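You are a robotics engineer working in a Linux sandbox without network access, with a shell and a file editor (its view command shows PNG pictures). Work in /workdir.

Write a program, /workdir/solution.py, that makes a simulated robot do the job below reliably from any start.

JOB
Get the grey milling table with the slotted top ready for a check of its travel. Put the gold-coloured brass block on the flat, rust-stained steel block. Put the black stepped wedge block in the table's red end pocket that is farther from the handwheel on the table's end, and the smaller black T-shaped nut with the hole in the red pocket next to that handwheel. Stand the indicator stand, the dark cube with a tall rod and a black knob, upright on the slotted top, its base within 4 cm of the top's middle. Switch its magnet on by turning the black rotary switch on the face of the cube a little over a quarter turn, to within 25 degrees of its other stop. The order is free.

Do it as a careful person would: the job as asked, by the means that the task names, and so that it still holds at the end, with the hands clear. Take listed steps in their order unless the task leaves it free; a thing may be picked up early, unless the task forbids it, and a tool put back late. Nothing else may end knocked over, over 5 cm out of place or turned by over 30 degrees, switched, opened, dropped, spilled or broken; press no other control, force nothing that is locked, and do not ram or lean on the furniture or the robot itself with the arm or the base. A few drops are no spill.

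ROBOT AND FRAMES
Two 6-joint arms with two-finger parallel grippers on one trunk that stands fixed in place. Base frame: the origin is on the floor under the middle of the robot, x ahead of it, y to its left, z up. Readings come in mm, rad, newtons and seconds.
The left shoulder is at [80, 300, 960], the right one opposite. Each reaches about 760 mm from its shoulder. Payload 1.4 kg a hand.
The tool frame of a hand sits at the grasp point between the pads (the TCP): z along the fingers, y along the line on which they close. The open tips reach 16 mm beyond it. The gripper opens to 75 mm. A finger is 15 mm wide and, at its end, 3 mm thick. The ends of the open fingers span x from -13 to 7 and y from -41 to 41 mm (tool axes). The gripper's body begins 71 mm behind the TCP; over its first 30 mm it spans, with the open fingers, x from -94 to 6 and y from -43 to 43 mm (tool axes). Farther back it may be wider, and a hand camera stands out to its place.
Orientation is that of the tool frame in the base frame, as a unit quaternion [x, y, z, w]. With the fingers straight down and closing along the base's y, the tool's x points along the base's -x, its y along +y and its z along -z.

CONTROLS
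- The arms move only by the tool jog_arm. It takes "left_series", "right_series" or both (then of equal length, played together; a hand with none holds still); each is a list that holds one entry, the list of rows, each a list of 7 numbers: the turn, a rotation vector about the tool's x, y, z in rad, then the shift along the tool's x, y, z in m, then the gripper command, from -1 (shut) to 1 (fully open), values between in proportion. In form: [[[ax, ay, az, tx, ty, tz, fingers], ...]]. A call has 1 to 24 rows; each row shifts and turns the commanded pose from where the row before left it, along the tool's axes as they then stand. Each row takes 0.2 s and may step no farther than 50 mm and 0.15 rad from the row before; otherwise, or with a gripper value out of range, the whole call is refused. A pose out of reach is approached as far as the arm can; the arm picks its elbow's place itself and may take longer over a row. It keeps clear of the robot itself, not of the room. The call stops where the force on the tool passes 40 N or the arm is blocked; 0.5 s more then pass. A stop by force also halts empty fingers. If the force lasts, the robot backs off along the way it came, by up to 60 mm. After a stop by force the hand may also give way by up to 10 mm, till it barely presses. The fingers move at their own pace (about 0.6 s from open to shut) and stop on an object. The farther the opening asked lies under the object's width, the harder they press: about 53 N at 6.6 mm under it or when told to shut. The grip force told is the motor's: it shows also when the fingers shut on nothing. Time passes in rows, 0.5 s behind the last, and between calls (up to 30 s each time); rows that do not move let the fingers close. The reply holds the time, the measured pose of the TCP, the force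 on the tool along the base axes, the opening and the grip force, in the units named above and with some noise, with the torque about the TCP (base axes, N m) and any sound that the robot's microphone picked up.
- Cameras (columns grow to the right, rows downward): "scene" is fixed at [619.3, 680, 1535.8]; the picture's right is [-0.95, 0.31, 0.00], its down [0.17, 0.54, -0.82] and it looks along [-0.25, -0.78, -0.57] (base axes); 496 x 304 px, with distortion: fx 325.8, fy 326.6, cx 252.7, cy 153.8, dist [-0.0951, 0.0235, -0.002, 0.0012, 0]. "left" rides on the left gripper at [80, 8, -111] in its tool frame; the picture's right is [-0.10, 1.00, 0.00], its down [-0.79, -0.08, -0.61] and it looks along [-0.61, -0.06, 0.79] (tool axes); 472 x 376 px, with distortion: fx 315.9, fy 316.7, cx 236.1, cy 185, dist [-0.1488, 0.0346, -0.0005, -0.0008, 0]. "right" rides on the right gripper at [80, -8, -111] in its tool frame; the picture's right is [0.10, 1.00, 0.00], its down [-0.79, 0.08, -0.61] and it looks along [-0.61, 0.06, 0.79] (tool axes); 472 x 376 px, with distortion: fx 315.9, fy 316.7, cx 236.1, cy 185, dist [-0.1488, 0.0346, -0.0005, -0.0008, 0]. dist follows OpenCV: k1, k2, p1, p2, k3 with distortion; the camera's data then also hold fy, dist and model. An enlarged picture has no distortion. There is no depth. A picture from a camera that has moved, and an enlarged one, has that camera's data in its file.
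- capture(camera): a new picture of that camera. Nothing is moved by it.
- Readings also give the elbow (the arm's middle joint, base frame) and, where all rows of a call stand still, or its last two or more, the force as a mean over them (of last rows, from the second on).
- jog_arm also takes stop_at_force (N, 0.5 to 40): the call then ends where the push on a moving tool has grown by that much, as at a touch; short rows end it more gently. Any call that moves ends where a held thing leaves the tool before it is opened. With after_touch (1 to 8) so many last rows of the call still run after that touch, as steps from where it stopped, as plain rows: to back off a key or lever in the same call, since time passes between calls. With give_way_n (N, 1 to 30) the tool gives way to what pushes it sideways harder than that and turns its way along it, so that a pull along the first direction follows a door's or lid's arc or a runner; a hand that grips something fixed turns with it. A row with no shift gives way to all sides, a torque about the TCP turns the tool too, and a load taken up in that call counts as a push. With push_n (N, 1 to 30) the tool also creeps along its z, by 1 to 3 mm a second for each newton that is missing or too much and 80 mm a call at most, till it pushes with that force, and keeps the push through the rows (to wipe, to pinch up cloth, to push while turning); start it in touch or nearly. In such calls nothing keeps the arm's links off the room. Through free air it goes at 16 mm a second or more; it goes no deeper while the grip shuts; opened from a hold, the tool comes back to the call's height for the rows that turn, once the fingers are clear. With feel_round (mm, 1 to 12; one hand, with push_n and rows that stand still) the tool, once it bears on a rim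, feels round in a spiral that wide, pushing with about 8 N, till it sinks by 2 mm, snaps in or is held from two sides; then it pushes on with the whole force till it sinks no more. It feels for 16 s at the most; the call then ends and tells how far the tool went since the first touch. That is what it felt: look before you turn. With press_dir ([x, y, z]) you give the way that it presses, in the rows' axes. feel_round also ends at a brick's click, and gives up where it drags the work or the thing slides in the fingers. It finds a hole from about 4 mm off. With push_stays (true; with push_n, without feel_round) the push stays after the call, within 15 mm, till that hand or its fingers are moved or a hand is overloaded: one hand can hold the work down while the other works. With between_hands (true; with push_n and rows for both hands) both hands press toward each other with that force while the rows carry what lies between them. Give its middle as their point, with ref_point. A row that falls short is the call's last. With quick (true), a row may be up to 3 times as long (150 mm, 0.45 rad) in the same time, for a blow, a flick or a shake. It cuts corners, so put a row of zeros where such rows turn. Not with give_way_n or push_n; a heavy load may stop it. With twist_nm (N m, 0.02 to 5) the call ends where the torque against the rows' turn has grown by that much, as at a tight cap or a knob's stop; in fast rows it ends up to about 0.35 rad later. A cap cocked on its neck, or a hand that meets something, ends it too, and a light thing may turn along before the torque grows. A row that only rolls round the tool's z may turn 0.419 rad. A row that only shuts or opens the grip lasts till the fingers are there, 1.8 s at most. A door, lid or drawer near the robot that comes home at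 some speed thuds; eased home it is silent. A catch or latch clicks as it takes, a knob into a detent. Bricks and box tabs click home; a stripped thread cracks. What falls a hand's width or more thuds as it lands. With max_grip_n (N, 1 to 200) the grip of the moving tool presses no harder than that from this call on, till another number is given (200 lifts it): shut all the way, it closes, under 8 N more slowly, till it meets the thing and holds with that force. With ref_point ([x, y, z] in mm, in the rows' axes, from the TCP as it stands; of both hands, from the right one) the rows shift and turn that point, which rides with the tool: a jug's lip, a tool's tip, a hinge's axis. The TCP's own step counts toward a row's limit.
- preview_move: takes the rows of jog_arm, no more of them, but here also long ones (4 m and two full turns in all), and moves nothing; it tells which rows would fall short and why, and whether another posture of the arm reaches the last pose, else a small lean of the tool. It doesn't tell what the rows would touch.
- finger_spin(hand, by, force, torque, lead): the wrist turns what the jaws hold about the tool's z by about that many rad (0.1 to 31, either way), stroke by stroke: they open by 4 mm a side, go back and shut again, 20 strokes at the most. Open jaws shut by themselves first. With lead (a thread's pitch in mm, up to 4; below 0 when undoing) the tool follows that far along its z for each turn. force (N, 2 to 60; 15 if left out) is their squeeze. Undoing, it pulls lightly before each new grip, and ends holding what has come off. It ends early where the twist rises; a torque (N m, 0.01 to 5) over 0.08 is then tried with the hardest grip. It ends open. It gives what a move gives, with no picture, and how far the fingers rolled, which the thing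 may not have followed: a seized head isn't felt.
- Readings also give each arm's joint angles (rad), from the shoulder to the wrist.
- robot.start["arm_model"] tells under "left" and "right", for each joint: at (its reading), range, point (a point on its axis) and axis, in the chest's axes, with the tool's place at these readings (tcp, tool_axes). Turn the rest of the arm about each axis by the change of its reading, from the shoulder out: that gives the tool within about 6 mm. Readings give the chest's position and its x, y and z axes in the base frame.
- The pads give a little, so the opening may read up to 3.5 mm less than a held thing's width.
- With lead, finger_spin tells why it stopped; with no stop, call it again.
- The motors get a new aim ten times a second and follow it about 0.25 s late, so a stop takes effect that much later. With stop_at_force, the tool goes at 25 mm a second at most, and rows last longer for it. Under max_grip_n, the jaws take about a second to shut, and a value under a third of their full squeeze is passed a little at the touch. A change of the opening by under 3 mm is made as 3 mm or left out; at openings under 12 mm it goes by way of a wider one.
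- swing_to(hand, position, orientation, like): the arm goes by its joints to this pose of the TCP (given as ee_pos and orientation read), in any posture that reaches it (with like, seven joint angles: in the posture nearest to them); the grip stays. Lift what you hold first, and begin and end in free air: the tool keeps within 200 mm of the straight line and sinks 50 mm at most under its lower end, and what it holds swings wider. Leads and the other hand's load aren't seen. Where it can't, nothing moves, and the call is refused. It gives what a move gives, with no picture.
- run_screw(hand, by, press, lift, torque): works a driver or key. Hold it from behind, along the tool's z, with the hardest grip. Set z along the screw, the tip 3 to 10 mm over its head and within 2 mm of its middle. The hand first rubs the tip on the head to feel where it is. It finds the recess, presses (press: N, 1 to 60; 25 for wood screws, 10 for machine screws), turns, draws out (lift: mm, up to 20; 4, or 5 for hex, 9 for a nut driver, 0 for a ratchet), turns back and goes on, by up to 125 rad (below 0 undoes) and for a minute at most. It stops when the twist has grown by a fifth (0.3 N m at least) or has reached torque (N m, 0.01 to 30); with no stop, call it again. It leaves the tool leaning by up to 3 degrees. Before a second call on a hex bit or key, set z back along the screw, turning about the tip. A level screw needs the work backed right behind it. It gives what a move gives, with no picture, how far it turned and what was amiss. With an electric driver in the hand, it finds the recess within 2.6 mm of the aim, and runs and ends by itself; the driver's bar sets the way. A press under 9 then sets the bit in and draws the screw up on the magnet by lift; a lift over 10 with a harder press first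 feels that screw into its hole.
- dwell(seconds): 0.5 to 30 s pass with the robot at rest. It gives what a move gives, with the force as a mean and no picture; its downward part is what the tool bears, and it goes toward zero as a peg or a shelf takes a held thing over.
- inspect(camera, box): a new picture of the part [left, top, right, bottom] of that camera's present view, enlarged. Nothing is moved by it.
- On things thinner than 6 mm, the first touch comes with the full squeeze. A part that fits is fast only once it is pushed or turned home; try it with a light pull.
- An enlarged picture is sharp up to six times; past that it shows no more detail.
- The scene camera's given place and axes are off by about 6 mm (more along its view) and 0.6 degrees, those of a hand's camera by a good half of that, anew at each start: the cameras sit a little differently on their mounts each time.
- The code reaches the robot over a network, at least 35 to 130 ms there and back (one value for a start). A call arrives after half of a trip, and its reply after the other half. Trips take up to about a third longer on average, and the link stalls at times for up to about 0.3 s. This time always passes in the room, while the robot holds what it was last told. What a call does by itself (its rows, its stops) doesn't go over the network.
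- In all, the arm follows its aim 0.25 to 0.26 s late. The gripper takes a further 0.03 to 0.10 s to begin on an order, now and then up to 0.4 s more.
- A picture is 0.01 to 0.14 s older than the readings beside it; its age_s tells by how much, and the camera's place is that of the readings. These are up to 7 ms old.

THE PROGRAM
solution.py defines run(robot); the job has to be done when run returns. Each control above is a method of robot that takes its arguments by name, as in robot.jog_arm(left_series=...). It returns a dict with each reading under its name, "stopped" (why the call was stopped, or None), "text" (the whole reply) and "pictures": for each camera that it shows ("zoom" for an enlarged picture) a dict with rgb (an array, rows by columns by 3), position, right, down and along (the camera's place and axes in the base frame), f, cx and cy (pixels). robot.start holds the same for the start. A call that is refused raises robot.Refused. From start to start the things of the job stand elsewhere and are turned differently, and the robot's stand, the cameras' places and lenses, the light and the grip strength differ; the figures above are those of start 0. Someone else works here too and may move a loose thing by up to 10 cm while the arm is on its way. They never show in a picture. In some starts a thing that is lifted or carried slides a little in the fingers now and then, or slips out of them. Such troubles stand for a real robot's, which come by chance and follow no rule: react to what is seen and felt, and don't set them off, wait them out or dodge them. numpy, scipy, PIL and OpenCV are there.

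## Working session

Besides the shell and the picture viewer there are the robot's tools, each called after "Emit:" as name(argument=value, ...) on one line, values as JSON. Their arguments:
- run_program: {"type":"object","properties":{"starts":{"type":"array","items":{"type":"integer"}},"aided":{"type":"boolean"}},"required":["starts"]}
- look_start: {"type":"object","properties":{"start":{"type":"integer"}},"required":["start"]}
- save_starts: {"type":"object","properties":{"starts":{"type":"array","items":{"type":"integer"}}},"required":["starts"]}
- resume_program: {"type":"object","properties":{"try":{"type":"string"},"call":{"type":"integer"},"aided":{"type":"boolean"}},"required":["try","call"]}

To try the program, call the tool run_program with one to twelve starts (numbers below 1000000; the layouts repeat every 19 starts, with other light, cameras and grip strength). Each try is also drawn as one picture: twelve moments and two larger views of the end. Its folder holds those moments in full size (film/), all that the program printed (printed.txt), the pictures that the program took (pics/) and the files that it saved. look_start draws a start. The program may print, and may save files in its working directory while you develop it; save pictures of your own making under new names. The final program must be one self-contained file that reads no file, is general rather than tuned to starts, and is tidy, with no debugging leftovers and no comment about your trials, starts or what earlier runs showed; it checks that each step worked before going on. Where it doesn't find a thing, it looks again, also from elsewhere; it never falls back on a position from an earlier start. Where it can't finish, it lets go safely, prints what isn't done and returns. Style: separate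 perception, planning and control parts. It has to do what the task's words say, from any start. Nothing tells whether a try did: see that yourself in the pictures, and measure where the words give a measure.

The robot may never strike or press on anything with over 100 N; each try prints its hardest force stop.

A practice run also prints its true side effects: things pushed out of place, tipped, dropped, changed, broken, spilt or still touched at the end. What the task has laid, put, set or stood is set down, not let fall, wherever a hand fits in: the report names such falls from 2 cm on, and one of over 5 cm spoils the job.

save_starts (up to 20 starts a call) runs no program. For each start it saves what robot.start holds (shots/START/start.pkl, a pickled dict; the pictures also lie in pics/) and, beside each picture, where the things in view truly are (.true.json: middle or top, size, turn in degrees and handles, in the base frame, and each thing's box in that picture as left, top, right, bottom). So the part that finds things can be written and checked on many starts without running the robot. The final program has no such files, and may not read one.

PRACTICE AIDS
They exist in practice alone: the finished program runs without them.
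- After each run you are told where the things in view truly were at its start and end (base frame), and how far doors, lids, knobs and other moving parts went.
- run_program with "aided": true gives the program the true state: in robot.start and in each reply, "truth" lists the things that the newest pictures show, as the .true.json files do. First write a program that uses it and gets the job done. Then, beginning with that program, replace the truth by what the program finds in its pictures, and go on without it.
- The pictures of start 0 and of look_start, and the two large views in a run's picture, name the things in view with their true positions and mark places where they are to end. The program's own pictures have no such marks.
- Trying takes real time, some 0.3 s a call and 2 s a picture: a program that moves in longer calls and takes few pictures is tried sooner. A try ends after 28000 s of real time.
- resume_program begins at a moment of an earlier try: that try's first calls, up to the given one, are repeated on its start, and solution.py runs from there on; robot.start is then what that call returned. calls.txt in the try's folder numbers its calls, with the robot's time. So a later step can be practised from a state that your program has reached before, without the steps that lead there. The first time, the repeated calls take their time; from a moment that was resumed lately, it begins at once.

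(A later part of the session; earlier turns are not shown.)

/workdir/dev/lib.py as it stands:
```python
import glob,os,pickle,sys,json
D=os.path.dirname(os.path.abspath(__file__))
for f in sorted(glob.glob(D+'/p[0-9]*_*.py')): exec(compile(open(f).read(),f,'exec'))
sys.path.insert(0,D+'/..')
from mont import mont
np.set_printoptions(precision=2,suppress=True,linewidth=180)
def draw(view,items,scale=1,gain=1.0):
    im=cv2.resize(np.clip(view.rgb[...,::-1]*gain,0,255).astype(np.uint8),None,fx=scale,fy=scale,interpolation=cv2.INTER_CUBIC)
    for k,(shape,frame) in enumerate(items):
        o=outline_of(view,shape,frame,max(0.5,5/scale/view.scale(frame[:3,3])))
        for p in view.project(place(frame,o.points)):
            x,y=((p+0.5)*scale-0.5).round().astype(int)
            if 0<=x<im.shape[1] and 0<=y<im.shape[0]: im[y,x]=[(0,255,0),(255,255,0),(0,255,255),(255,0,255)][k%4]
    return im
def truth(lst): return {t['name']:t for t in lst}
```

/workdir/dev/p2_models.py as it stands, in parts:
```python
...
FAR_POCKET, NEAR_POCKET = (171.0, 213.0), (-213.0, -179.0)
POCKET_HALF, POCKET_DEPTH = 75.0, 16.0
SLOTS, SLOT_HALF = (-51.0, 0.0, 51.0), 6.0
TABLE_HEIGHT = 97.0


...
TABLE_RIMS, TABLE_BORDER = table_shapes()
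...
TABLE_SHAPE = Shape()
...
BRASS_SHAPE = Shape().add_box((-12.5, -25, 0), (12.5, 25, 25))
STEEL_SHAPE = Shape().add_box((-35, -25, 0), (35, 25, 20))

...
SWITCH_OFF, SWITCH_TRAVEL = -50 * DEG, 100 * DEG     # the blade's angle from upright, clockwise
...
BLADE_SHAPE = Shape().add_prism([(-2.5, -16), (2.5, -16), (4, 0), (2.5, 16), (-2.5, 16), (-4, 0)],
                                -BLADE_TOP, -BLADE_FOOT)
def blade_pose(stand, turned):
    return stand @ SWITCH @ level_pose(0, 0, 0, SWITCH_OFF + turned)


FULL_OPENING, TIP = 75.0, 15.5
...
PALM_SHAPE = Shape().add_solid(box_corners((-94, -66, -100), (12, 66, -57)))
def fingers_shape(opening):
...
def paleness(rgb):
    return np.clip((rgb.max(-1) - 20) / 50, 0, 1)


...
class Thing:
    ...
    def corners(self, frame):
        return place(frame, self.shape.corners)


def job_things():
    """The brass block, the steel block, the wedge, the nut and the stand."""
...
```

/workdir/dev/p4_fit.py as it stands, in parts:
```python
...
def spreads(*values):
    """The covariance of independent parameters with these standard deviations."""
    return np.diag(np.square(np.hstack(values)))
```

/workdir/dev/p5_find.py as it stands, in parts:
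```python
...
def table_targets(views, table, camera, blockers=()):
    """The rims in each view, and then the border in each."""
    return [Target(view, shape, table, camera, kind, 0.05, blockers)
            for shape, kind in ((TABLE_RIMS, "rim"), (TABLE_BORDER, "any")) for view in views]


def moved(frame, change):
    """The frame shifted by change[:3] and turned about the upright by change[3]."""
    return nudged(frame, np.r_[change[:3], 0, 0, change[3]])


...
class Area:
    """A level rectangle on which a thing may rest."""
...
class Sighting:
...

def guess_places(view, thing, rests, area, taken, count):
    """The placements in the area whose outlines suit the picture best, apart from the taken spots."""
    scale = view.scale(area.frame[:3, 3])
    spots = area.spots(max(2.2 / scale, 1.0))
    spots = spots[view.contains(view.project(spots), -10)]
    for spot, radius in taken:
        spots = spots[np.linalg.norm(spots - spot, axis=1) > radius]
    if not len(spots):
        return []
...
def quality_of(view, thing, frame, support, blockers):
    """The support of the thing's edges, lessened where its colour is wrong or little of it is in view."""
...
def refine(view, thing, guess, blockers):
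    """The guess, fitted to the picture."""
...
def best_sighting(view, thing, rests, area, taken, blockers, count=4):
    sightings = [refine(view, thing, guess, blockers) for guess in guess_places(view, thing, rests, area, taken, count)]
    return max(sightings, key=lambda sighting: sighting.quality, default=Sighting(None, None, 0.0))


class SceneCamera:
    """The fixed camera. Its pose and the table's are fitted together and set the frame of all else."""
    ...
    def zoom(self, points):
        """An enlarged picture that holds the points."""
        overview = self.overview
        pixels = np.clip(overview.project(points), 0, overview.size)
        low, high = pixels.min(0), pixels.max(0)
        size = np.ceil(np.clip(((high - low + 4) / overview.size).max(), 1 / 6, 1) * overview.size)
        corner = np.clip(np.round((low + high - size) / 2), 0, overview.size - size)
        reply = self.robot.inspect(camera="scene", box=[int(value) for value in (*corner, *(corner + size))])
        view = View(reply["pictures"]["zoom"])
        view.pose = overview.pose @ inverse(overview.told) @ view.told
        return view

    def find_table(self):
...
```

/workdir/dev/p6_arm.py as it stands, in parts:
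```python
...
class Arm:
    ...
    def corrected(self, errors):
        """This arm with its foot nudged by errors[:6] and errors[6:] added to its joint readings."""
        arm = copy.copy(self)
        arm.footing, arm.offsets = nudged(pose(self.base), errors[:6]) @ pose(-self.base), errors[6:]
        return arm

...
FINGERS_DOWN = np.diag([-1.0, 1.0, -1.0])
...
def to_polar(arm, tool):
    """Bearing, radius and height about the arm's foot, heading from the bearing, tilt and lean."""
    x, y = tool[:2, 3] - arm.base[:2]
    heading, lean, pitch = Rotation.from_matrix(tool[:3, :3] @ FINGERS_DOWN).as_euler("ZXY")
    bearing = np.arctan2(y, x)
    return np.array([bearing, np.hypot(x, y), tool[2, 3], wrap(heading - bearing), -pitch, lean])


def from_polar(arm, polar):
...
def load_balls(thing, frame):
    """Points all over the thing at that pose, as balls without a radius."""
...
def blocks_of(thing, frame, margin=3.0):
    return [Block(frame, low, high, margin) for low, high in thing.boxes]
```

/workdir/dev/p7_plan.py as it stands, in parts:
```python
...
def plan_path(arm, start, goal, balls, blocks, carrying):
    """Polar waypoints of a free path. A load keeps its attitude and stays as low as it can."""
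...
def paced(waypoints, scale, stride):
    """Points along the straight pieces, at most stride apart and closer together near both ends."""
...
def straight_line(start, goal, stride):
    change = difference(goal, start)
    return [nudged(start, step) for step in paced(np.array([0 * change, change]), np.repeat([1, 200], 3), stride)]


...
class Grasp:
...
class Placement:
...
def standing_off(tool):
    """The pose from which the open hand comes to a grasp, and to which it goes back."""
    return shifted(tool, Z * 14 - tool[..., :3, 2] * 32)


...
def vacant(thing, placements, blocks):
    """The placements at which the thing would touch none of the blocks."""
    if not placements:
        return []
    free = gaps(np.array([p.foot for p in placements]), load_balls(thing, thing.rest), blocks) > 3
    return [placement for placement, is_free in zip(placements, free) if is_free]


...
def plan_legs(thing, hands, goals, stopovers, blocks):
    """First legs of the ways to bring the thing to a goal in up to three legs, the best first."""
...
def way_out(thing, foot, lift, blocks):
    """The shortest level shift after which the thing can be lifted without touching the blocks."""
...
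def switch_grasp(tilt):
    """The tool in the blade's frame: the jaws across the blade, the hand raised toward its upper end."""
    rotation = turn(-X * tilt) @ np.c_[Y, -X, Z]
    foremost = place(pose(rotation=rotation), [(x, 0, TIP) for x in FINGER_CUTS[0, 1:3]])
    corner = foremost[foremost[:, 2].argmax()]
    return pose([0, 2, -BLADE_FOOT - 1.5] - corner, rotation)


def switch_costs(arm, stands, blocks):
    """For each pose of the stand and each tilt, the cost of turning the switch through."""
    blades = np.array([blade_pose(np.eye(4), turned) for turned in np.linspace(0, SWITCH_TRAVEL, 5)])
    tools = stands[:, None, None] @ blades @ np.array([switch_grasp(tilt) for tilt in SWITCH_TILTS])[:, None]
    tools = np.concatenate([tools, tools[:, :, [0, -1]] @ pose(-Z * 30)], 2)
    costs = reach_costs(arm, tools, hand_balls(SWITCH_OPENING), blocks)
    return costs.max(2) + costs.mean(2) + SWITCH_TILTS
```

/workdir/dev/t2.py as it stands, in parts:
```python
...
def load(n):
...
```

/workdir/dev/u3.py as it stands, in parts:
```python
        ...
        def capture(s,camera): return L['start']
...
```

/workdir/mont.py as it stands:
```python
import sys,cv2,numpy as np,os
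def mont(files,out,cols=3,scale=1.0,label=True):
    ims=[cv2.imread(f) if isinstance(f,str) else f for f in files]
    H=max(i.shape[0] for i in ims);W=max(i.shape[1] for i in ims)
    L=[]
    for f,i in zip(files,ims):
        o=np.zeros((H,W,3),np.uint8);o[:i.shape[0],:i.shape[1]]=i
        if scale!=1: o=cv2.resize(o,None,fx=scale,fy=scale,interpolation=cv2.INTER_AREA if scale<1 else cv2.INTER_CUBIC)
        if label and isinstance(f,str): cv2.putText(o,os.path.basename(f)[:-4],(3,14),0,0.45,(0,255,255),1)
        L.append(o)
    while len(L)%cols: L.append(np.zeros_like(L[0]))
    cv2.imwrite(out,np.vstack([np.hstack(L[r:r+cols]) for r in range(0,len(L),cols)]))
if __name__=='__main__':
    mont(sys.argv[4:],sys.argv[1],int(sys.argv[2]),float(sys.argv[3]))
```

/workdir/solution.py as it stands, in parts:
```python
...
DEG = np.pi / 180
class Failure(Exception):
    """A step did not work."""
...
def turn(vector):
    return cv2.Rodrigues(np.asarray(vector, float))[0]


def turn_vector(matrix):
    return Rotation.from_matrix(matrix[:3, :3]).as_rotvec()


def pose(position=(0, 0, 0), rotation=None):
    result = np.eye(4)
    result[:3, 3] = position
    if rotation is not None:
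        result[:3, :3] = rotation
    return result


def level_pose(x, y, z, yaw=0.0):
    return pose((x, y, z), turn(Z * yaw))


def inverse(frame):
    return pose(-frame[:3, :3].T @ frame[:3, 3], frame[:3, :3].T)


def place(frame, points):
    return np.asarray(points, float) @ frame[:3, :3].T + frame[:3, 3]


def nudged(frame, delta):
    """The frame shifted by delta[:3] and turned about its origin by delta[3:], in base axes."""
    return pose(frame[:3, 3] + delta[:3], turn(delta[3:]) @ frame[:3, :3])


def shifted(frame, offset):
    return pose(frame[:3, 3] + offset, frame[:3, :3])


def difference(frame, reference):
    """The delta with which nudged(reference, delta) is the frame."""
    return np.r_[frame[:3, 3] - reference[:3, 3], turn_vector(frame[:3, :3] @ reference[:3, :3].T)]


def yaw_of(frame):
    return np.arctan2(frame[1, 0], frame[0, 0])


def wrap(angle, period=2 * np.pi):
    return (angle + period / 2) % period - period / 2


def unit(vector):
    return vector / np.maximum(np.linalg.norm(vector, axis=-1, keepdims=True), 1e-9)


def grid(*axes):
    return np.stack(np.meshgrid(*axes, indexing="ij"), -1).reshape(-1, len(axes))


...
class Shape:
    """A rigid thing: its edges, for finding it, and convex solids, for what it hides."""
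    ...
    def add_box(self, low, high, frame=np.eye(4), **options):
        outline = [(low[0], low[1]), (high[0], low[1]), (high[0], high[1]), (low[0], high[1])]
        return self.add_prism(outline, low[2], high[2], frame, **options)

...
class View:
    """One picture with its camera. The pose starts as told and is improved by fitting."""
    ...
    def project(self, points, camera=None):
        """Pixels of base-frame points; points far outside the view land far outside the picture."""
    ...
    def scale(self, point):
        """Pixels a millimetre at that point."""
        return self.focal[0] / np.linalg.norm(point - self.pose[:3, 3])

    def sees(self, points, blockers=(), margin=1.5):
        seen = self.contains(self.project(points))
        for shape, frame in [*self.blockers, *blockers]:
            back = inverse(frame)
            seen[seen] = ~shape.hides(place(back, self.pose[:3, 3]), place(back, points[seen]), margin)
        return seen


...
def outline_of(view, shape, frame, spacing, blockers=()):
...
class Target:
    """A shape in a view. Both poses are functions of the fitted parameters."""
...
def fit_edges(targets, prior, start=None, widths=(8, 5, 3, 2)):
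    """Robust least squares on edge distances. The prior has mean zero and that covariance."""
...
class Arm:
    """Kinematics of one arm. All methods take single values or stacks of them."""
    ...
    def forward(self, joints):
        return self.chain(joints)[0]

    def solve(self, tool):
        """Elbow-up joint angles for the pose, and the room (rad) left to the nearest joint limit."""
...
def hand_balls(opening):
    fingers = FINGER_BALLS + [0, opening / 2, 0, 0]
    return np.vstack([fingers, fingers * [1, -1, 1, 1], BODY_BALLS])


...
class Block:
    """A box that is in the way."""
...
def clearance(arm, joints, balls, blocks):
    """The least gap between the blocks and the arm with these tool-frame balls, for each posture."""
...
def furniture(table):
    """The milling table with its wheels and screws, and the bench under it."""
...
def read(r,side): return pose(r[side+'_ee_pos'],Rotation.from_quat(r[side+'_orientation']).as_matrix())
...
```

```bash
cd /workdir/dev; cat >> p5_find.py <<'E'


SURE, LIKELY = 0.6, 0.45     # qualities of a sighting


class Scene:
    """What is known of the table and the things, and the search for them with the fixed camera."""

    def __init__(self, robot):
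        self.camera = SceneCamera(robot)
        self.table = None
        self.brass, self.steel, self.wedge, self.nut, self.stand = job_things()
        self.things = [self.stand, self.steel, self.brass, self.wedge, self.nut]
        self.switch_turned = None
        self.pictures = {}

    def others(self, thing):
        return [other for other in self.things if other is not thing and other.frame is not None]

    def blockers(self, thing):
        return [(TABLE_SHAPE, self.table), *[(other.shape, other.frame) for other in self.others(thing)]]

    def taken(self, thing):
        return [(other.foot[:3, 3], 18) for other in self.others(thing)]

    def area(self, x, y, z, *half):
        return Area(self.table @ pose((x, y, z)), half)

    def areas(self, thing):
        """Where the thing may be: the likelier areas, and the rest."""
        top = [self.area(0, y, 0, 85, 75) for y in (-150, 0, 150)]
        pockets = [self.area(0, np.mean(pocket), -POCKET_DEPTH, 65, 12) for pocket in (FAR_POCKET, NEAR_POCKET)]
        beside = [self.area(x, y, -TABLE_HEIGHT, 90, 90) for x, y in grid((-75, 105), (295, 475))]
        around = [self.area(x, y, -TABLE_HEIGHT, *half) for x, y, *half in (
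            (-75, 655, 90, 90), (105, 655, 90, 90), (-115, 140, 40, 70), (-115, -140, 40, 70),
            (160, 100, 80, 105), (160, -110, 80, 105))]
        if thing is self.steel or thing is self.stand:
            return beside, top + around
        if self.steel.frame is not None:
            pockets.append(Area(self.steel.frame @ pose(Z * STEEL_HEIGHT), (30, 22)))
        return top + pockets, beside + around

    def picture_of(self, area):
        key = tuple(area.frame[:3, 3].round())
        if key not in self.pictures:
            on_bench = area.frame[2, 3] < self.table[2, 3] - TABLE_HEIGHT + 5
            self.pictures[key] = self.camera.zoom(area.corners(20, 150 if on_bench else 30))
        self.pictures[key].maps.clear()
        return self.pictures[key]

    def examine(self, thing, frame, rest):
        """A close look at the place where the thing seems to be."""
        foot = frame @ inverse(rest)
        view = self.camera.zoom(np.vstack([thing.corners(frame), Area(foot, (0, 0)).corners(45, 0)]))
        return best_sighting(view, thing, [rest], Area(foot, (8, 8)), self.taken(thing), self.blockers(thing))

    def search(self, thing):
        likelier, rest = self.areas(thing)
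        best = NOTHING
        for areas, rests in ((likelier, thing.rests[:1]), (likelier, thing.rests[1:]), (rest, thing.rests)):
            if best.quality < SURE and rests:
                sightings = [best_sighting(self.picture_of(area), thing, rests, area, self.taken(thing),
                                           self.blockers(thing)) for area in areas]
                sightings.sort(key=lambda sighting: -sighting.quality)
                for sighting in sightings[:2]:
                    if sighting.quality > max(0.25, best.quality - 0.2):
                        best = better(best, self.examine(thing, sighting.frame, sighting.rest))
        return best

    def survey(self):
        """Checks that the things are where they were last seen, and searches for those that are not."""
        self.pictures = {}
        if self.table is None:
            self.table = self.camera.find_table()
        checks = [NOTHING if thing.frame is None else self.examine(thing, thing.frame, thing.rest)
                  for thing in self.things]
        for thing, check in zip(self.things, checks):
            thing.frame = check.frame if check.quality > SURE else None
        for thing, check in zip(self.things, checks):
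            if thing.frame is None:
                sighting = better(check, self.search(thing))
                if sighting.quality > LIKELY:
                    thing.frame, thing.rest = sighting.frame, sighting.rest


# ---------------------------------------------------------------- perception: the hand cameras

def hand_fixtures(mount, opening):
    return [(fingers_shape(opening), inverse(mount)), (PALM_SHAPE, inverse(mount))]


def measure_mount(view, tool, opening):
    """The camera's true pose in the tool's frame, from the fingers in its picture; None if they are unclear."""
    told = inverse(tool) @ view.told
    target = Target(view, fingers_shape(opening), lambda _: np.eye(4), lambda change: nudged(told, change),
                    blockers=[(PALM_SHAPE, np.eye(4))])
    fit = locate([target], spreads([3.5] * 3, [0.005] * 3))
    return nudged(told, fit.parameters) if fit.support[0] > 0.55 else None


def fit_camera(view, doubt, table, blockers):
    """The correction of a hand camera's pose that the table's rims call for; None if they are unclear."""
    expected = view.pose
    fit = locate(table_targets([view], lambda _: table, lambda change: nudged(expected, change), blockers), doubt)
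    view.pose = expected
    return fit if fit.counts[0] > 50 and fit.support[0] > 0.55 else None


def fit_thing(view, doubt, thing, frame, blockers):
    """The camera's pose and the thing's, fitted together."""
    expected = view.pose
    target = Target(view, thing.shape, lambda change: moved(frame, change[6:]),
                    lambda change: nudged(expected, change[:6]), thing.edges, thing.clear, blockers)
    fit = locate([target], block_diag(doubt, spreads(4, 4, 0.5, 5 * DEG)))
    frame = target.frame(fit.parameters)
    sighting = Sighting(frame, thing.rest, quality_of(view, thing, frame, fit.support[0], blockers))
    view.pose = expected
    return fit, sighting


def fit_switch(view, stand):
    """How far the switch is turned, the stand's pose corrected by the blade's place, and the edges' support."""
    camera, options = view.pose, []
    for guess in np.arange(0, SWITCH_TRAVEL + 0.1, 12.5 * DEG):
        target = Target(view, BLADE_SHAPE, lambda change: blade_pose(shifted(stand, change[:3]), guess + change[3]),
                        lambda _: camera, "any", 0.02)
        fit = fit_edges([target], spreads(1, 1, 1, 8 * DEG))
        options.append((fit.support[0], guess + fit.parameters[3], shifted(stand, fit.parameters[:3])))
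    support, turned, stand = max(options, key=lambda option: option[0])
    return turned, stand, support
E
python3 - <<'E'
s=open('p5_find.py').read()
s=s.replace('''def guess_places(''','''NOTHING = Sighting(None, None, 0.0)


def better(*sightings):
    return max(sightings, key=lambda sighting: sighting.quality)


def guess_places(''')
s=s.replace('''    sightings = [refine(view, thing, guess, blockers) for guess in guess_places(view, thing, rests, area, taken, count)]
    return max(sightings, key=lambda sighting: sighting.quality, default=Sighting(None, None, 0.0))
''','''    guesses = guess_places(view, thing, rests, area, taken, count)
    return better(NOTHING, *[refine(view, thing, guess, blockers) for guess in guesses])
''')
open('p5_find.py','w').write(s)
s=open('p2_models.py').read()
s=s.replace('''STEEL_SHAPE = Shape().add_box((-35, -25, 0), (35, 25, 20))''','''STEEL_HEIGHT = 20.0
STEEL_SHAPE = Shape().add_box((-35, -25, 0), (35, 25, STEEL_HEIGHT))''')
s=s.replace("return np.clip((rgb.max(-1) - 20) / 50, 0, 1)","return np.clip(rgb.max(-1) / 45, 0, 1)")
s=s.replace("TABLE_HEIGHT = 97.0","TABLE_HEIGHT = 97.0\nSLOTTED_MIDDLE = np.array([0.0, -4.0, 0.0])")
open('p2_models.py','w').write(s)
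E
cat > p8_hand.py <<'E'


# ---------------------------------------------------------------- control: one hand

class Calibration:
    """A Kalman filter for the difference between a hand's read pose and its true one.

    The errors are those of the arm's foot, of its joint readings, and a rest that belongs to the posture.
    """
    PRIOR = spreads([12] * 3, [0.6 * DEG] * 3, [2 * DEG] * 6, [1.3] * 3, [0.3 * DEG] * 3)

    def __init__(self, nominal):
        self.nominal = nominal
        self.errors, self.covariance = np.zeros(18), self.PRIOR.copy()
        self.posture = np.zeros(6)

    @property
    def arm(self):
        return self.nominal.corrected(self.errors[:12])

    def true_pose(self, reading, change=0.0):
        errors = self.errors + change
        return nudged(self.nominal.corrected(errors[:12]).forward(self.nominal.solve(reading)[0]), errors[12:])

    def reading_for(self, tool):
        return self.nominal.forward(self.arm.solve(nudged(tool, -self.errors[12:]))[0])

    def move_to(self, reading):
        """The part that belongs to the posture fades as the arm leaves it."""
        posture = self.nominal.solve(reading)[0]
        kept = np.repeat([1, np.exp(-np.linalg.norm(posture - self.posture) / 0.8 - 0.03)], [12, 6])
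        self.errors = self.errors * kept
        self.covariance = self.covariance * np.outer(kept, kept) + self.PRIOR * (1 - kept ** 2)
        self.posture = posture

    def slopes(self, reading, mount):
        frame, steps = self.true_pose(reading) @ mount, np.sqrt(self.PRIOR) / 100
        return np.stack([difference(self.true_pose(reading, step) @ mount, frame) / step.sum() for step in steps], 1)

    def doubt(self, reading, mount):
        """The covariance of the pose of something that is mounted on the tool."""
        slopes = self.slopes(reading, mount)
        return slopes @ self.covariance @ slopes.T

    def learn(self, reading, mount, fit):
        slopes, doubt = self.slopes(reading, mount), self.doubt(reading, mount)
        gain = self.covariance @ slopes.T @ np.linalg.inv(doubt)
        self.errors = self.errors + gain @ fit.parameters[:6]
        self.covariance = self.covariance - gain @ (doubt - fit.covariance[:6, :6]) @ gain.T


class Stopped(Failure):
    """The robot ended a move early."""


class Hand:
    """Moves one hand to true poses, and corrects its readings by what its camera sees."""

    def __init__(self, robot, side):
        self.robot, self.side = robot, side
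        self.calibration = Calibration(Arm(robot.start, side))
        self.take_readings(robot.start)
        self.command = self.reading
        self.lag = np.zeros(6)     # by how much the command has to lead the reading
        self.jaws = self.opening
        self.mount = inverse(self.reading) @ View(robot.start["pictures"][side]).told
        self.mount_measured = False
        self.load, self.grasp = None, None

    @property
    def arm(self):
        return self.calibration.arm

    @property
    def tool(self):
        return self.calibration.true_pose(self.reading)

    @property
    def aim(self):
        return self.calibration.true_pose(nudged(self.command, -self.lag))

    def take_readings(self, reply):
        rotation = Rotation.from_quat(reply[f"{self.side}_orientation"]).as_matrix()
        self.reading = pose(reply[f"{self.side}_ee_pos"], rotation)
        self.opening = reply[f"{self.side}_opening"]
        self.force = np.array(reply[f"{self.side}_contact_force"])

    def send(self, commands, **options):
        rows, fingers = [], float(np.clip(2 * self.jaws / FULL_OPENING - 1, -1, 1))
        for command in commands:
            change = difference(command, self.command)
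            count = int(max(np.linalg.norm(change[:3]) / 45, np.linalg.norm(change[3:]) / 0.14)) + 1
            for _ in range(count):
                step = inverse(self.command) @ nudged(self.command, change / count)
                rows.append([*turn_vector(step).tolist(), *(step[:3, 3] / 1000).tolist(), fingers])
                self.command = nudged(self.command, change / count)
        for first in range(0, len(rows), 24):
            reply = self.robot.jog_arm(**{f"{self.side}_series": [rows[first:first + 24]]}, **options)
            self.take_readings(reply)
            if reply["stopped"]:
                self.command, self.lag = self.reading, np.zeros(6)
                raise Stopped(f"the {self.side} hand stopped: {reply['stopped']}")

    def follow(self, tools, **options):
        self.send([nudged(self.calibration.reading_for(tool), self.lag) for tool in tools], **options)

    def line(self, tool, stride=10.0, **options):
        self.follow(straight_line(self.aim, tool, stride), **options)

    def travel(self, waypoints, stride):
        self.follow(from_polar(self.arm, paced(waypoints, [480, 1, 1, 260, 260, 260], stride)))

    def settle(self, tool, tolerance=1.0):
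        """Leads the command until the soft joints have truly brought the tool there."""
        for _ in range(4):
            error = difference(self.calibration.reading_for(tool), self.reading)
            if np.linalg.norm(error * np.repeat([1, 60], 3)) < tolerance:
                return
            self.lag = self.lag + 0.8 * np.clip(error, *np.outer([-1, 1], np.repeat([8, 0.04], 3)))
            self.follow([tool])

    def set_jaws(self, opening):
        self.jaws = opening
        self.send([self.command])

    def balls(self):
        balls = hand_balls(self.opening)
        if self.load:
            balls = np.vstack([balls, load_balls(self.load, inverse(self.grasp.tool) @ self.load.rest)])
        return balls

    def picture(self):
        """The camera's view, at the pose that the calibration expects."""
        view = View(self.robot.capture(camera=self.side)["pictures"][self.side])
        if not self.mount_measured and not self.load:
            mount = measure_mount(view, self.reading, self.opening)
            self.mount, self.mount_measured = self.mount if mount is None else mount, mount is not None
        self.calibration.move_to(self.reading)
        view.pose, view.fixtures = self.tool @ self.mount, hand_fixtures(self.mount, self.opening)
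        if self.load:
            view.fixtures.append((self.load.shape, inverse(self.grasp.tool @ self.mount) @ self.load.rest))
        return view

    def doubt(self):
        return self.calibration.doubt(self.reading, self.mount)

    def learn(self, view, fit):
        self.calibration.learn(self.reading, self.mount, fit)
        view.pose = self.tool @ self.mount

    def look(self, scene):
        """Takes a picture and corrects the calibration by the table, if it shows."""
        view = self.picture()
        fit = fit_camera(view, self.doubt(), scene.table, scene.blockers(None)[1:])
        if fit:
            self.learn(view, fit)
        return view, fit is not None

    def look_at(self, scene, thing):
        """Brings the thing's pose up to date from a picture; tells whether it was seen near its place."""
        view, _ = self.look(scene)
        blockers = scene.blockers(thing)
        fit, sighting = fit_thing(view, self.doubt(), thing, thing.frame, blockers)
        if sighting.quality < SURE:
            other = best_sighting(view, thing, [thing.rest], Area(thing.foot, (30, 30)), scene.taken(thing), blockers)
            if other.quality > sighting.quality + 0.05:
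                fit, sighting = fit_thing(view, self.doubt(), thing, other.frame, blockers)
        if sighting.quality < LIKELY:
            return False
        self.learn(view, fit)
        thing.frame = sighting.frame
        return True
E
cat > p9_job.py <<'E'


# ---------------------------------------------------------------- planning: where things go

def in_pocket(scene, thing, pocket):
    x, y, z = place(inverse(scene.table), thing.foot[:3, 3])
    return abs(x) < POCKET_HALF - 5 and pocket[0] + 6 < y < pocket[1] - 6 and z < 4 - POCKET_DEPTH


def pocket_placements(scene, thing, pocket):
    placements = []
    for x, quarters in grid((0, -25, 25, -48, 48), range(4)):
        foot = level_pose(x, np.mean(pocket), -POCKET_DEPTH, quarters * np.pi / 2)
        slack = np.ptp(pocket) - np.ptp(thing.corners(foot @ thing.rest)[:, 1])
        if slack > 3:
            placements.append(Placement(scene.table @ foot, abs(x) / 80 + 6 / slack, POCKET_DEPTH + 18))
    return placements


def on_steel(scene):
    x, y, z = place(inverse(scene.steel.frame), scene.brass.foot[:3, 3])
    return abs(x) < 20 and abs(y) < 13 and abs(z - STEEL_HEIGHT) < 4


def steel_placements(scene):
    placements = []
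    for yaw in np.arange(0, 360, 15) * DEG:
        foot = level_pose(0, 0, STEEL_HEIGHT, yaw)
        overhang = (np.abs(scene.brass.corners(foot @ scene.brass.rest)[:, :2]) - (35, 25)).max()
        placements.append(Placement(scene.steel.frame @ foot, max(overhang + 6, 0) / 6))
    return placements


def stand_in_place(scene):
    offset = place(inverse(scene.table), scene.stand.foot[:3, 3]) - SLOTTED_MIDDLE
    return np.hypot(*offset[:2]) < 34 and abs(offset[2]) < 4


def stand_placements(scene, hands):
    """Places near the top's middle, turned so that a hand can work the switch."""
    offsets = [0 * X, *[18 * turn(Z * angle)[0] for angle in np.arange(0, 360, 45) * DEG]]
    feet = np.array([scene.table @ level_pose(*SLOTTED_MIDDLE + offset, yaw)
                     for offset in offsets for yaw in np.arange(0, 360, 10) * DEG])
    blocks = obstacles(scene, scene.stand)
    costs = np.min([switch_costs(hand.arm, feet @ level_pose(0, 0, 0, spare), blocks).min(1)
                    for hand in hands for spare in (0,)], 0).reshape(len(offsets), -1)
    costs = np.max([np.roll(costs, step, 1) for step in (-1, 0, 1)], 0).ravel()
    costs += np.linalg.norm(place(inverse(scene.table), feet[:, :3, 3]) - SLOTTED_MIDDLE, axis=1) / 25
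    return [Placement(foot, cost) for foot, cost in zip(feet, costs) if np.isfinite(cost)]


def stopovers(scene, thing):
    """Places on the top where a thing can be set down to be taken anew."""
    across = (0,) if thing is scene.stand else (-25.5, 25.5)
    return [Placement(scene.table @ level_pose(x, y, 0, yaw), 1.0)
            for x, y, yaw in grid(across, np.arange(-130, 131, 65), np.arange(0, 360, 20) * DEG)]


def obstacles(scene, thing):
    """All that is in the way but the thing."""
    blocks = furniture(scene.table)
    for other in scene.others(thing):
        blocks += blocks_of(other, other.frame, 6.0 if other is scene.stand else 2.0)
    return blocks


def park_pose(hand):
    """Swung outward, clear of the bench and of the fixed camera's view."""
    outward = 1 if hand.side == "left" else -1
    return from_polar(hand.arm, (outward * 55 * DEG, 225, hand.arm.base[2] + 130, 0, 25 * DEG, 0))


def viewpoints(scene, hand, target, count):
    """Free, unlike poses from which the hand's camera looks at the target from well above."""
    random = np.random.default_rng(0)
    polar = to_polar(hand.arm, pose(target, FINGERS_DOWN)) * [1, 1, 1, 0, 0, 0]
    polar = polar + random.uniform((-0.6, -260, 0, -0.7, 0, 0), (0.6, -20, 0, 0.7, 0.7, 0), (3000, 6))
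    polar[:, 2] = np.maximum(scene.table[2, 3], target[2]) + random.uniform(60, 150, len(polar))
    tools = from_polar(hand.arm, polar)
    cameras = tools @ hand.mount
    sight = np.einsum("nij,ni->nj", cameras[:, :3, :3], target - cameras[:, :3, 3])
    aside = np.linalg.norm(unit(sight) - unit(np.array([0, -0.25, 1])), axis=1)
    costs = 8 * aside + np.linalg.norm(sight, axis=1) / 150 + 2 * polar[:, 4]
    joints, room = hand.arm.solve(tools)
    usable = np.flatnonzero((room > 0.2) & (aside < 0.4))
    usable = usable[clearance(hand.arm, joints[usable], hand_balls(FULL_OPENING), obstacles(scene, None)) > 35]
    chosen = []
    for index in usable[np.argsort(costs[usable])]:
        if len(chosen) < count and all(np.linalg.norm(joints[index] - joints[other]) > 0.5 for other in chosen):
            chosen.append(index)
    return tools[chosen]


# ---------------------------------------------------------------- control: the job

class Moved(Failure):
    """A thing is not where the plan took it to be; its new place is known."""


@dataclass
class Step:
    words: str
    thing: Thing
    needs: list        # the things that have to be found for it
    done: object
    goals: object = None


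class Job:
    def __init__(self, robot):
        self.scene = scene = Scene(robot)
        self.hands = [Hand(robot, side) for side in ("left", "right")]
        self.parked, self.calibrated = [], []
        nut, wedge, brass, stand = scene.nut, scene.wedge, scene.brass, scene.stand
        self.steps = [
            Step("the nut in the pocket next to the handwheel", nut, [nut],
                 lambda: in_pocket(scene, nut, NEAR_POCKET), lambda: pocket_placements(scene, nut, NEAR_POCKET)),
            Step("the wedge in the pocket farther from the handwheel", wedge, [wedge],
                 lambda: in_pocket(scene, wedge, FAR_POCKET), lambda: pocket_placements(scene, wedge, FAR_POCKET)),
            Step("the brass block on the steel block", brass, [brass, scene.steel],
                 lambda: on_steel(scene), lambda: steel_placements(scene)),
            Step("the stand in the middle of the top", stand, [stand],
                 lambda: stand_in_place(scene), lambda: stand_placements(scene, self.hands)),
            Step("the magnet switched on", stand, [stand],
                 lambda: scene.switch_turned is not None and scene.switch_turned > SWITCH_TRAVEL - 15 * DEG)]

    def open_steps(self):
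        return [step for step in self.steps if any(thing.frame is None for thing in step.needs) or not step.done()]

    # Free moves

    def go(self, hand, tool, jaws=None):
        """Takes the hand there by a free path, with the other hand out of the way."""
        for other in self.hands:
            if other is not hand:
                self.park(other)
        if hand in self.parked:
            self.parked.remove(hand)
        self.route(hand, tool, jaws)

    def route(self, hand, tool, jaws):
        table, balls = self.scene.table, hand.balls()
        if jaws is not None:
            hand.jaws, balls = jaws, np.vstack([balls, hand_balls(jaws)])
        clutter = [Block(table, (-150, 600, -100), (900, 1200, -20)), Block(table, (190, -300, -100), (900, 1200, 60))]
        waypoints = plan_path(hand.arm, hand.aim, tool, balls, obstacles(self.scene, hand.load) + clutter,
                              bool(hand.load))
        hand.travel(waypoints, 16 if hand.load is self.scene.stand else 22 if hand.load else 30)

    def park(self, hand):
        if hand not in self.parked:
            self.route(hand, park_pose(hand), FULL_OPENING)
            self.parked.append(hand)

    def leave_start(self, hand):
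        """Up and back, and then aside; nothing is known of the bench yet."""
        start, parked = to_polar(hand.arm, hand.aim), to_polar(hand.arm, park_pose(hand))
        raised = np.array([start[0], start[1] - 25, max(start[2], parked[2] - 60), 0, 15 * DEG, 0])
        drawn_in = np.array([start[0], *parked[1:]])
        hand.jaws = FULL_OPENING
        hand.travel(np.array([start, raised, drawn_in, parked]), 30)
        self.parked.append(hand)

    def survey(self):
        for hand in self.hands:
            self.park(hand)
        self.scene.survey()

    def calibrate(self, hand):
        """Looks at the table from two poses before the hand comes near anything."""
        table = self.scene.table
        ends = place(table, [(0, 150, 0), (0, -150, 0)])
        poses = viewpoints(self.scene, hand, ends[np.linalg.norm(ends - hand.arm.base, axis=1).argmin()], 6)
        seen = 0
        for tool in poses:
            self.go(hand, tool, FULL_OPENING)
            seen += hand.look(self.scene)[1]
            if seen >= 2:
                self.calibrated.append(hand)
                return
        raise Failure(f"the {hand.side} camera does not make out the table")

    # Taking and setting down

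    def watch(self, hand, thing, tolerance):
        """Looks at the thing again; it has to be about where it was."""
        before = thing.frame
        if not hand.look_at(self.scene, thing):
            raise Failure(f"the {thing.name} is not where it was")
        change = difference(thing.frame, before)
        if np.linalg.norm(change[:3]) > tolerance or abs(change[5]) > 15 * DEG:
            raise Moved(f"the {thing.name} has moved")

    def take(self, hand, thing, grasp):
        self.go(hand, standing_off(thing.foot @ grasp.tool), grasp.opening)
        self.watch(hand, thing, 12)
        tool = thing.foot @ grasp.tool
        hand.settle(standing_off(tool), 2.5)
        hand.line(shifted(tool, Z * 5))
        self.watch(hand, thing, 6)
        hand.line(thing.foot @ grasp.tool)
        hand.settle(thing.foot @ grasp.tool)
        in_hand = inverse(thing.foot) @ hand.tool
        hand.set_jaws(0)
        if abs(hand.opening - grasp.grip.width) > 9:
            raise Failure(f"the grip on the {thing.name} missed")
        across = grasp.tool[:3, 1]
        in_hand[:3, 3] += across * (across @ (grasp.tool[:3, 3] - in_hand[:3, 3]))
        hand.load, hand.grasp = thing, Grasp(in_hand, grasp.grip, grasp.cost)

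    def check_load(self, hand):
        if hand.opening < 5:
            thing, hand.load = hand.load, None
            raise Failure(f"the {thing.name} slipped out")

    def lift(self, hand, thing):
        height = 25 + POCKET_DEPTH * any(in_pocket(self.scene, thing, pocket) for pocket in (FAR_POCKET, NEAR_POCKET))
        tool = thing.foot @ hand.grasp.tool
        shift = way_out(thing, thing.foot, height + TABLE_HEIGHT * (thing is self.scene.stand), obstacles(self.scene, thing))
        if shift.any():
            hand.line(shifted(tool, Z * 2))
            hand.settle(shifted(tool, Z * 2))
            hand.line(shifted(tool, Z * 2 + shift), 4)
        tool = shifted(tool, shift + Z * height)
        hand.line(tool)
        hand.settle(tool, 4)
        thing.frame = None
        self.check_load(hand)

    def set_down(self, hand, placement):
        scene, thing = self.scene, hand.load
        foot, base = placement.foot, scene.table
        self.go(hand, shifted(foot, Z * placement.lift) @ hand.grasp.tool)
        self.check_load(hand)
        if np.linalg.norm(foot[:3, 3] - scene.steel.foot[:3, 3]) < 30:
            on_top = inverse(scene.steel.frame) @ foot
            self.watch(hand, scene.steel, 15)
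            foot = scene.steel.frame @ on_top
        elif thing is not scene.stand:
            hand.look(scene)
        tool = foot @ hand.grasp.tool
        hand.settle(shifted(tool, Z * placement.lift), 1.5)
        if thing is scene.stand:
            hand.line(shifted(tool, -Z * 12), 4)
        else:
            hand.line(shifted(tool, Z * 5), 6)
            hand.settle(shifted(tool, Z * 5))
            hand.line(shifted(tool, -Z), 3)
            hand.settle(shifted(tool, -Z * 0.5), 1.5)
        self.check_load(hand)
        thing.frame = foot @ thing.rest
        hand.set_jaws(hand.grasp.release + 20 * (thing is scene.stand))
        hand.load = None
        if thing is scene.stand:
            hand.lag = np.zeros(6)
        hand.line(shifted(tool, Z * 12))
        hand.line(standing_off(shifted(tool, Z * 10)))
        hand.set_jaws(hand.grasp.opening)
        self.watch(hand, thing, 25)

    def bring(self, thing, leg):
        if leg.hand not in self.calibrated:
            self.calibrate(leg.hand)
            return
        self.take(leg.hand, thing, leg.grasp)
        self.lift(leg.hand, thing)
        self.set_down(leg.hand, leg.placement)

    # The switch

    def look_at_switch(self, hand):
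        scene, stand = self.scene, self.scene.stand
        view = hand.picture()
        fit, sighting = fit_thing(view, hand.doubt(), stand, stand.frame, scene.blockers(stand))
        if sighting.quality < LIKELY:
            raise Failure("the stand is not where it was")
        hand.learn(view, fit)
        turned, stand.frame, support = fit_switch(view, sighting.frame)
        if support < LIKELY:
            raise Failure("the switch cannot be made out")
        scene.switch_turned = turned

    def switch_on(self):
        scene, stand = self.scene, self.scene.stand
        blocks = obstacles(scene, stand)
        costs = np.array([switch_costs(hand.arm, stand.frame[None], blocks)[0] for hand in self.hands])
        if not np.isfinite(costs.min()):
            raise Failure("no hand reaches the switch")
        which, tilt = np.unravel_index(costs.argmin(), costs.shape)
        hand, grasp = self.hands[which], switch_grasp(SWITCH_TILTS[tilt])
        if hand not in self.calibrated:
            self.calibrate(hand)

        def tool(turned, back=0.0):
            return blade_pose(stand.frame, turned) @ grasp @ pose(-Z * back)

        self.go(hand, tool(scene.switch_turned or 0.0, 35), 50)
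        self.look_at_switch(hand)
        hand.line(tool(scene.switch_turned, 16))
        hand.settle(tool(scene.switch_turned, 16), 2)
        self.look_at_switch(hand)
        turned = scene.switch_turned
        hand.jaws = SWITCH_OPENING
        hand.line(tool(turned), 4)
        hand.settle(tool(turned))
        hand.set_jaws(0)
        for angle in np.linspace(turned, SWITCH_TRAVEL + 2 * DEG, 6)[1:]:
            hand.follow([tool(part) for part in np.linspace(turned, angle, 5)[1:]])
            hand.settle(tool(angle), 3)
            turned = angle
        hand.set_jaws(SWITCH_OPENING)
        hand.line(tool(turned, 25), 6)
        hand.set_jaws(50)
        self.look_at_switch(hand)

    # The whole job

    def advance(self):
        """Does one part of the first open step that can be worked on."""
        scene = self.scene
        for step in self.open_steps():
            if any(thing.frame is None for thing in step.needs):
                continue
            if step.goals is None:
                if stand_in_place(scene):
                    return self.switch_on()
                continue
            blocks = obstacles(scene, step.thing)
            loose = blocks[len(furniture(scene.table)):]
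            goals = vacant(step.thing, step.goals(), [block for block in loose if block.frame is not scene.steel.frame])
            legs = plan_legs(step.thing, self.hands, goals, vacant(step.thing, stopovers(scene, step.thing), loose), blocks)
            if legs:
                return self.bring(step.thing, legs[0])
        raise Failure("no open step can be worked on")

    def recover(self):
        for hand in self.hands:
            if hand not in self.parked:
                hand.load = None
                hand.set_jaws(hand.opening + 10)
                hand.line(standing_off(hand.aim))

    def work(self):
        for hand in self.hands:
            self.leave_start(hand)
        self.survey()
        failures = 0
        while failures < 3:
            try:
                if not self.open_steps():
                    self.survey()
                    if not self.open_steps():
                        return
                self.advance()
            except Failure as failure:
                print(f"Trying again: {failure}.")
                failures += 1
                if not isinstance(failure, Moved):
                    self.recover()
                    self.survey()


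def run(robot):
    job = Job(robot)
    job.work()
    for step in job.open_steps():
        print(f"Not done: {step.words}.")
E
cat > x_debug.py <<'E'


# ---- development only
import pickle, time as _time, traceback
np.set_printoptions(precision=1, suppress=True, linewidth=200)
NM={'brass block':'brass block','steel block':'steel block','wedge block':'step block','T-nut':'T-slot nut','indicator stand':'magnetic indicator stand'}
DBG={'n':0,'calls':0,'truth':{},'back':None,'t0':_time.time(),'job':None,'pics':0}
LOG=open('log.txt','w')
def log(*a): print('[%d %ds]'%(DBG['calls'],_time.time()-DBG['t0']),*a,file=LOG,flush=True)
def v6(d): return '%s %s'%(d[:3],d[3:]/DEG)
def draw(view,items,scale=1,gain=1.0):
    im=cv2.resize(np.clip(view.rgb[...,::-1]*gain,0,255).astype(np.uint8),None,fx=scale,fy=scale,interpolation=cv2.INTER_CUBIC)
    for k,(shape,frame) in enumerate(items):
        o=outline_of(view,shape,frame,max(0.5,5/scale/view.scale(frame[:3,3])))
        for p in view.project(place(frame,o.points)):
            x,y=((p+0.5)*scale-0.5).round().astype(int)
            if 0<=x<im.shape[1] and 0<=y<im.shape[0]: im[y,x]=[(0,255,0),(255,255,0),(0,255,255),(255,0,255)][k%4]
    return im
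def keep(name,view,items,**extra):
    name='d%03d_%s'%(DBG['calls'],name); cv2.imwrite(name+'.png',draw(view,items))
    pickle.dump(dict(pic=view.raw,pose=view.pose,**extra),open(name+'.pkl','wb'))
def err(thing,frame):
    t=DBG['truth'].get(NM[thing.name])
    if t is None or frame is None or DBG['back'] is None: return ''
    F=DBG['back']@frame; c=(thing.shape.corners.min(0)+thing.shape.corners.max(0))/2*[0,0,1]
    return 'err %s %.0f tilt %s'%(place(F,c)-t['centre'],wrap(yaw_of(F)-t['yaw']*DEG,thing.period)/DEG,t.get('tilt'))
class Spy:
    def __init__(s,robot): s.r=robot; s.start=robot.start; s.Refused=robot.Refused; s.note(robot.start)
    def note(s,r):
        for t in r.get('truth') or []: DBG['truth'][t['name']]=t
    def __getattr__(s,name):
        def call(**k):
            DBG['calls']+=1; r=getattr(s.r,name)(**k); s.note(r); DBG['reply']=r
            if r.get('stopped'): log('STOPPED',r['text'][:400])
            for w in ('sound','thud','click'):
                if w in r['text']: log('SOUND',[l for l in r['text'].split('\n') if w in l]); break
            return r
        return call
def spy(owner,name,after=None,before=None):
    f=getattr(owner,name) if owner else globals()[name]
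    def g(*a,**k):
        if before: before(*a,**k)
        r=f(*a,**k)
        if after: after(r,*a,**k)
        return r
    if owner: setattr(owner,name,g)
    else: globals()[name]=g
spy(View,'__init__',lambda r,s,p:setattr(s,'raw',p))
def _table(T,cam):
    th=DBG['truth']
    if 'left red pocket' in th and 'right red pocket' in th:
        DBG['back']=pose((np.array(th['left red pocket']['top'])+th['right red pocket']['top'])/2+[0,0,16])@inverse(T)
    log('table',T[:3,3],'%.1f'%(yaw_of(T)/DEG)); pickle.dump(dict(table=T,camera=cam.overview.pose,told=cam.overview.told,truth=dict(th)),open('table.pkl','wb'))
spy(SceneCamera,'find_table',_table)
def _ex(r,s,thing,frame,rest): log('  examine',thing.name,'%.2f'%r.quality,'' if r.frame is None else place(inverse(s.table),r.frame[:3,3]),err(thing,r.frame))
spy(Scene,'examine',_ex)
def _zoom(view,s,points): pickle.dump(dict(pic=view.raw,pose=view.pose,points=points),open('z%03d.pkl'%DBG['calls'],'wb'))
spy(SceneCamera,'zoom',_zoom)
spy(Scene,'survey',lambda r,s:log('survey',[(t.name[:5],None if t.frame is None else (*place(inverse(s.table),t.frame[:3,3]).round().tolist(),round(yaw_of(t.frame)/DEG))) for t in s.things]))
spy(None,'measure_mount',lambda r,view,tool,op:log('mount',None if r is None else r[:3,3]))
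_locate=locate
def locate(t,p): DBG['fit']=f=_locate(t,p); return f
def _cam(r,view,doubt,table,blockers):
    f=DBG['fit']; log('  camera','OK' if r else 'NO','%.2f'%f.support[0],f.counts[0],v6(f.parameters),'sd',v6(np.sqrt(np.diag(doubt))))
    e=view.pose; view.pose=nudged(e,f.parameters); keep('cam',view,[(TABLE_RIMS,table)],expected=e,doubt=doubt,table=table); view.pose=e
spy(None,'fit_camera',_cam)
def _thing(r,view,doubt,thing,frame,blockers):
    f,s=r; log('  thing',thing.name,'%.2f (%.2f)'%(s.quality,f.support[0]),f.counts[0],'cam',v6(f.parameters[:6]),'moved',f.parameters[6:9],'%.0f'%(f.parameters[9]/DEG),err(thing,s.frame))
    e=view.pose; view.pose=nudged(e,f.parameters[:6]); keep('thing',view,[(thing.shape,s.frame)],expected=e,doubt=doubt,name_=thing.name,frame=frame,found=s.frame); view.pose=e
spy(None,'fit_thing',_thing)
def _sw(r,view,stand):
    log('  switch %.0f'%(r[0]/DEG),r[1][:3,3]-stand[:3,3],'%.2f'%r[2],'truth',DBG['truth'].get('magnet switch',{}).get('now')); keep('switch',view,[(BLADE_SHAPE,blade_pose(r[1],r[0]))],stand=stand)
spy(None,'fit_switch',_sw)
def _send(r,s,commands,**k): log('    %s %d'%(s.side[0],len(commands)),'at',s.tool[:3,3],'c-r',v6(difference(s.command,s.reading)),'lag',s.lag[:3],'F',s.force,'open %.1f'%s.opening)
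spy(Hand,'send',_send)
def _legs(r,thing,hands,goals,stop,blocks):
    if not r: return log('plan',thing.name,'none',len(goals))
    l=r[0]; T=DBG['job'].scene.table; p=to_polar(l.hand.arm,thing.foot@l.grasp.tool)
    log('plan',thing.name,l.hand.side,'cost %.1f'%l.cost,'width',l.grasp.grip.width,'tilt %.0f head %.0f'%(p[4]/DEG,p[3]/DEG),'to',place(inverse(T),l.placement.foot[:3,3]),'%.0f'%(yaw_of(l.placement.foot)/DEG),'goal' if any(l.placement is g for g in goals) else 'stop')
spy(None,'plan_legs',_legs)
for _n in ('take','lift','set_down','switch_on','calibrate','recover'):
    spy(Job,_n,before=lambda *a,_n=_n,**k:log('==',_n))
spy(Job,'__init__',lambda r,s,robot:DBG.__setitem__('job',s))
spy(Failure,'__init__',lambda r,s,*a:log('FAILURE',type(s).__name__,*a))
_run=run
def run(robot):
    try: _run(Spy(robot))
    except Exception: log(traceback.format_exc()); print(traceback.format_exc()[-600:])
    log('end')
E
cat > mk.sh <<'E'
#!/bin/bash
cd /workdir/dev; cat p[0-9]_*.py "$@" > ../solution.py
E
cat > u6.py <<'E'
from lib import *
import time
NM={'brass block':'brass block','steel block':'steel block','wedge block':'step block','T-nut':'T-slot nut','indicator stand':'magnetic indicator stand'}
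def setup(n):
    class R: start=pickle.load(open(f'../shots/{n}/start.pkl','rb'))
    th=truth(json.load(open(f'../shots/{n}/pics/000_scene.true.json'))['things'])
    for k in ('left','right'):
        for a,b in truth(json.load(open(f'../shots/{n}/pics/000_{k}.true.json'))['things']).items(): th.setdefault(a,b)
    job=Job(R); sc=job.scene; sc.table=pose(np.array(th['slotted table top']['top'])+[0,4,0])
    for t in sc.things:
        tr=th.get(NM[t.name])
        if tr: t.frame=level_pose(*tr['centre'][:2],tr['foot_top_z'][0],tr['yaw']*DEG); t.rest=np.eye(4)
    return job
def dry(job,paths=False):
    sc=job.scene; out=[]
    def bring(thing,l):
        p=to_polar(l.hand.arm,thing.foot@l.grasp.tool); loc=place(inverse(sc.table),l.placement.foot[:3,3])
        out.append('%s:%s%.0f/t%.0f c%.0f>(%d,%d,%d)'%(thing.name[:3],l.hand.side[0],l.grasp.grip.width,p[4]/DEG,l.cost,*loc[:2].round(),round(yaw_of(l.placement.foot)/DEG)))
        thing.frame=l.placement.foot@thing.rest
    job.bring=bring; job.switch_on=lambda:setattr(sc,'switch_turned',2)
    try:
        while job.open_steps() and len(out)<12: job.advance()
    except Failure as f: out.append('FAIL %s %s'%(f,[s.thing.name for s in job.open_steps()]))
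    return out
if __name__=='__main__':
  for n in map(int,sys.argv[1:]):
    t=time.time(); print(n,*dry(setup(n)),round(time.time()-t),flush=True)
E
(timeout 550 python3 u6.py 0 1 2 3 4 5 6 7 8 9 > /tmp/a.txt 2>&1 & timeout 550 python3 u6.py 10 11 12 13 14 15 16 17 18 > /tmp/b.txt 2>&1; wait; cat /tmp/a.txt /tmp/b.txt)
```

```text
0 wed:r17/t40 c14>(-26,130,-80) wed:l25/t45 c6>(0,192,0) bra:l25/t45 c5>(-99,294,180) ind:l12/t85 c5>(0,-4,-130) FAIL no open step can be worked on ['T-nut'] 16
1 bra:l25/t45 c5>(-99,294,-165) wed:r17/t45 c14>(-26,65,-40) wed:l25/t45 c6>(0,192,0) ind:l12/t85 c5>(0,-4,-130) FAIL no open step can be worked on ['T-nut'] 10
2 wed:r25/t45 c6>(0,192,180) ind:r12/t85 c5>(0,-4,-60) FAIL no open step can be worked on ['T-nut', 'brass block'] 11
3 wed:r17/t35 c14>(-26,65,-40) wed:l25/t40 c7>(25,192,0) bra:l25/t45 c5>(-99,400,161) ind:r12/t75 c5>(0,-4,-130) FAIL no open step can be worked on ['T-nut'] 17
4 wed:r17/t40 c8>(-25,192,180) bra:r25/t25 c4>(-127,277,84) ind:r12/t75 c5>(0,-4,-60) FAIL no open step can be worked on ['T-nut'] 10
5 wed:r25/t45 c15>(-26,65,40) wed:l17/t45 c9>(0,192,90) ind:l12/t85 c5>(0,-4,-80) FAIL no open step can be worked on ['T-nut', 'brass block'] 7
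6 wed:l25/t40 c6>(0,192,0) bra:l25/t40 c5>(-77,382,-137) ind:l12/t75 c5>(0,-4,-130) FAIL no open step can be worked on ['T-nut'] 7
7 bra:r25/t45 c7>(-99,294,-45) wed:r17/t45 c15>(-26,130,-40) wed:l25/t45 c6>(0,192,0) ind:l12/t85 c5>(-13,9,-130) FAIL no open step can be worked on ['T-nut'] 7
8 wed:r25/t45 c7>(-48,192,0) ind:l12/t95 c6>(-13,9,-130) FAIL no open step can be worked on ['T-nut', 'brass block'] 8
9 wed:r17/t45 c15>(-26,-130,-40) wed:r25/t45 c7>(-48,192,0) ind:l12/t95 c6>(-13,9,-50) FAIL no open step can be worked on ['T-nut', 'brass block'] 9
10 wed:r17/t45 c15>(-26,65,-40) wed:l25/t45 c7>(-25,192,0) bra:l25/t45 c5>(-118,279,-110) ind:l12/t85 c5>(0,-4,-130) FAIL no open step can be worked on ['T-nut'] 12
11 bra:r50/t30 c6>(-99,356,40) FAIL no open step can be worked on ['T-nut', 'wedge block', 'indicator stand', 'indicator stand'] 9
12 wed:r17/t45 c9>(-25,192,-90) bra:r25/t35 c5>(-99,294,-15) ind:r12/t85 c5>(0,-4,-100) FAIL no open step can be worked on ['T-nut'] 8
13 wed:r17/t35 c13>(-26,65,140) wed:l25/t35 c6>(0,192,180) bra:l50/t30 c5>(-115,325,-56) ind:l12/t75 c5>(0,-4,-130) FAIL no open step can be worked on ['T-nut'] 22
14 wed:r25/t45 c7>(-48,192,180) bra:r25/t45 c5>(-120,331,-12) ind:l12/t85 c11>(0,130,140) ind:r12/t85 c6>(-13,9,-130) FAIL no open step can be worked on ['T-nut'] 9
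15 wed:r25/t45 c12>(-26,65,0) wed:l25/t45 c6>(0,192,0) bra:l25/t35 c5>(-44,346,61) ind:l12/t75 c5>(0,-4,-130) FAIL no open step can be worked on ['T-nut'] 8
16 wed:r17/t45 c14>(-26,65,-40) wed:l25/t45 c6>(0,192,0) ind:l12/t85 c5>(0,-4,-130) FAIL no open step can be worked on ['T-nut', 'brass block'] 6
17 bra:r25/t45 c7>(-99,294,-45) wed:r17/t45 c15>(-26,130,-40) wed:l25/t45 c6>(0,192,0) ind:l12/t85 c5>(-13,9,-130) FAIL no open step can be worked on ['T-nut'] 6
18 wed:r17/t40 c15>(-26,0,-40) wed:r25/t45 c7>(-48,192,0) bra:r25/t40 c6>(-99,294,-45) ind:r12/t95 c6>(0,-4,-90) FAIL no open step can be worked on ['T-nut'] 6
```

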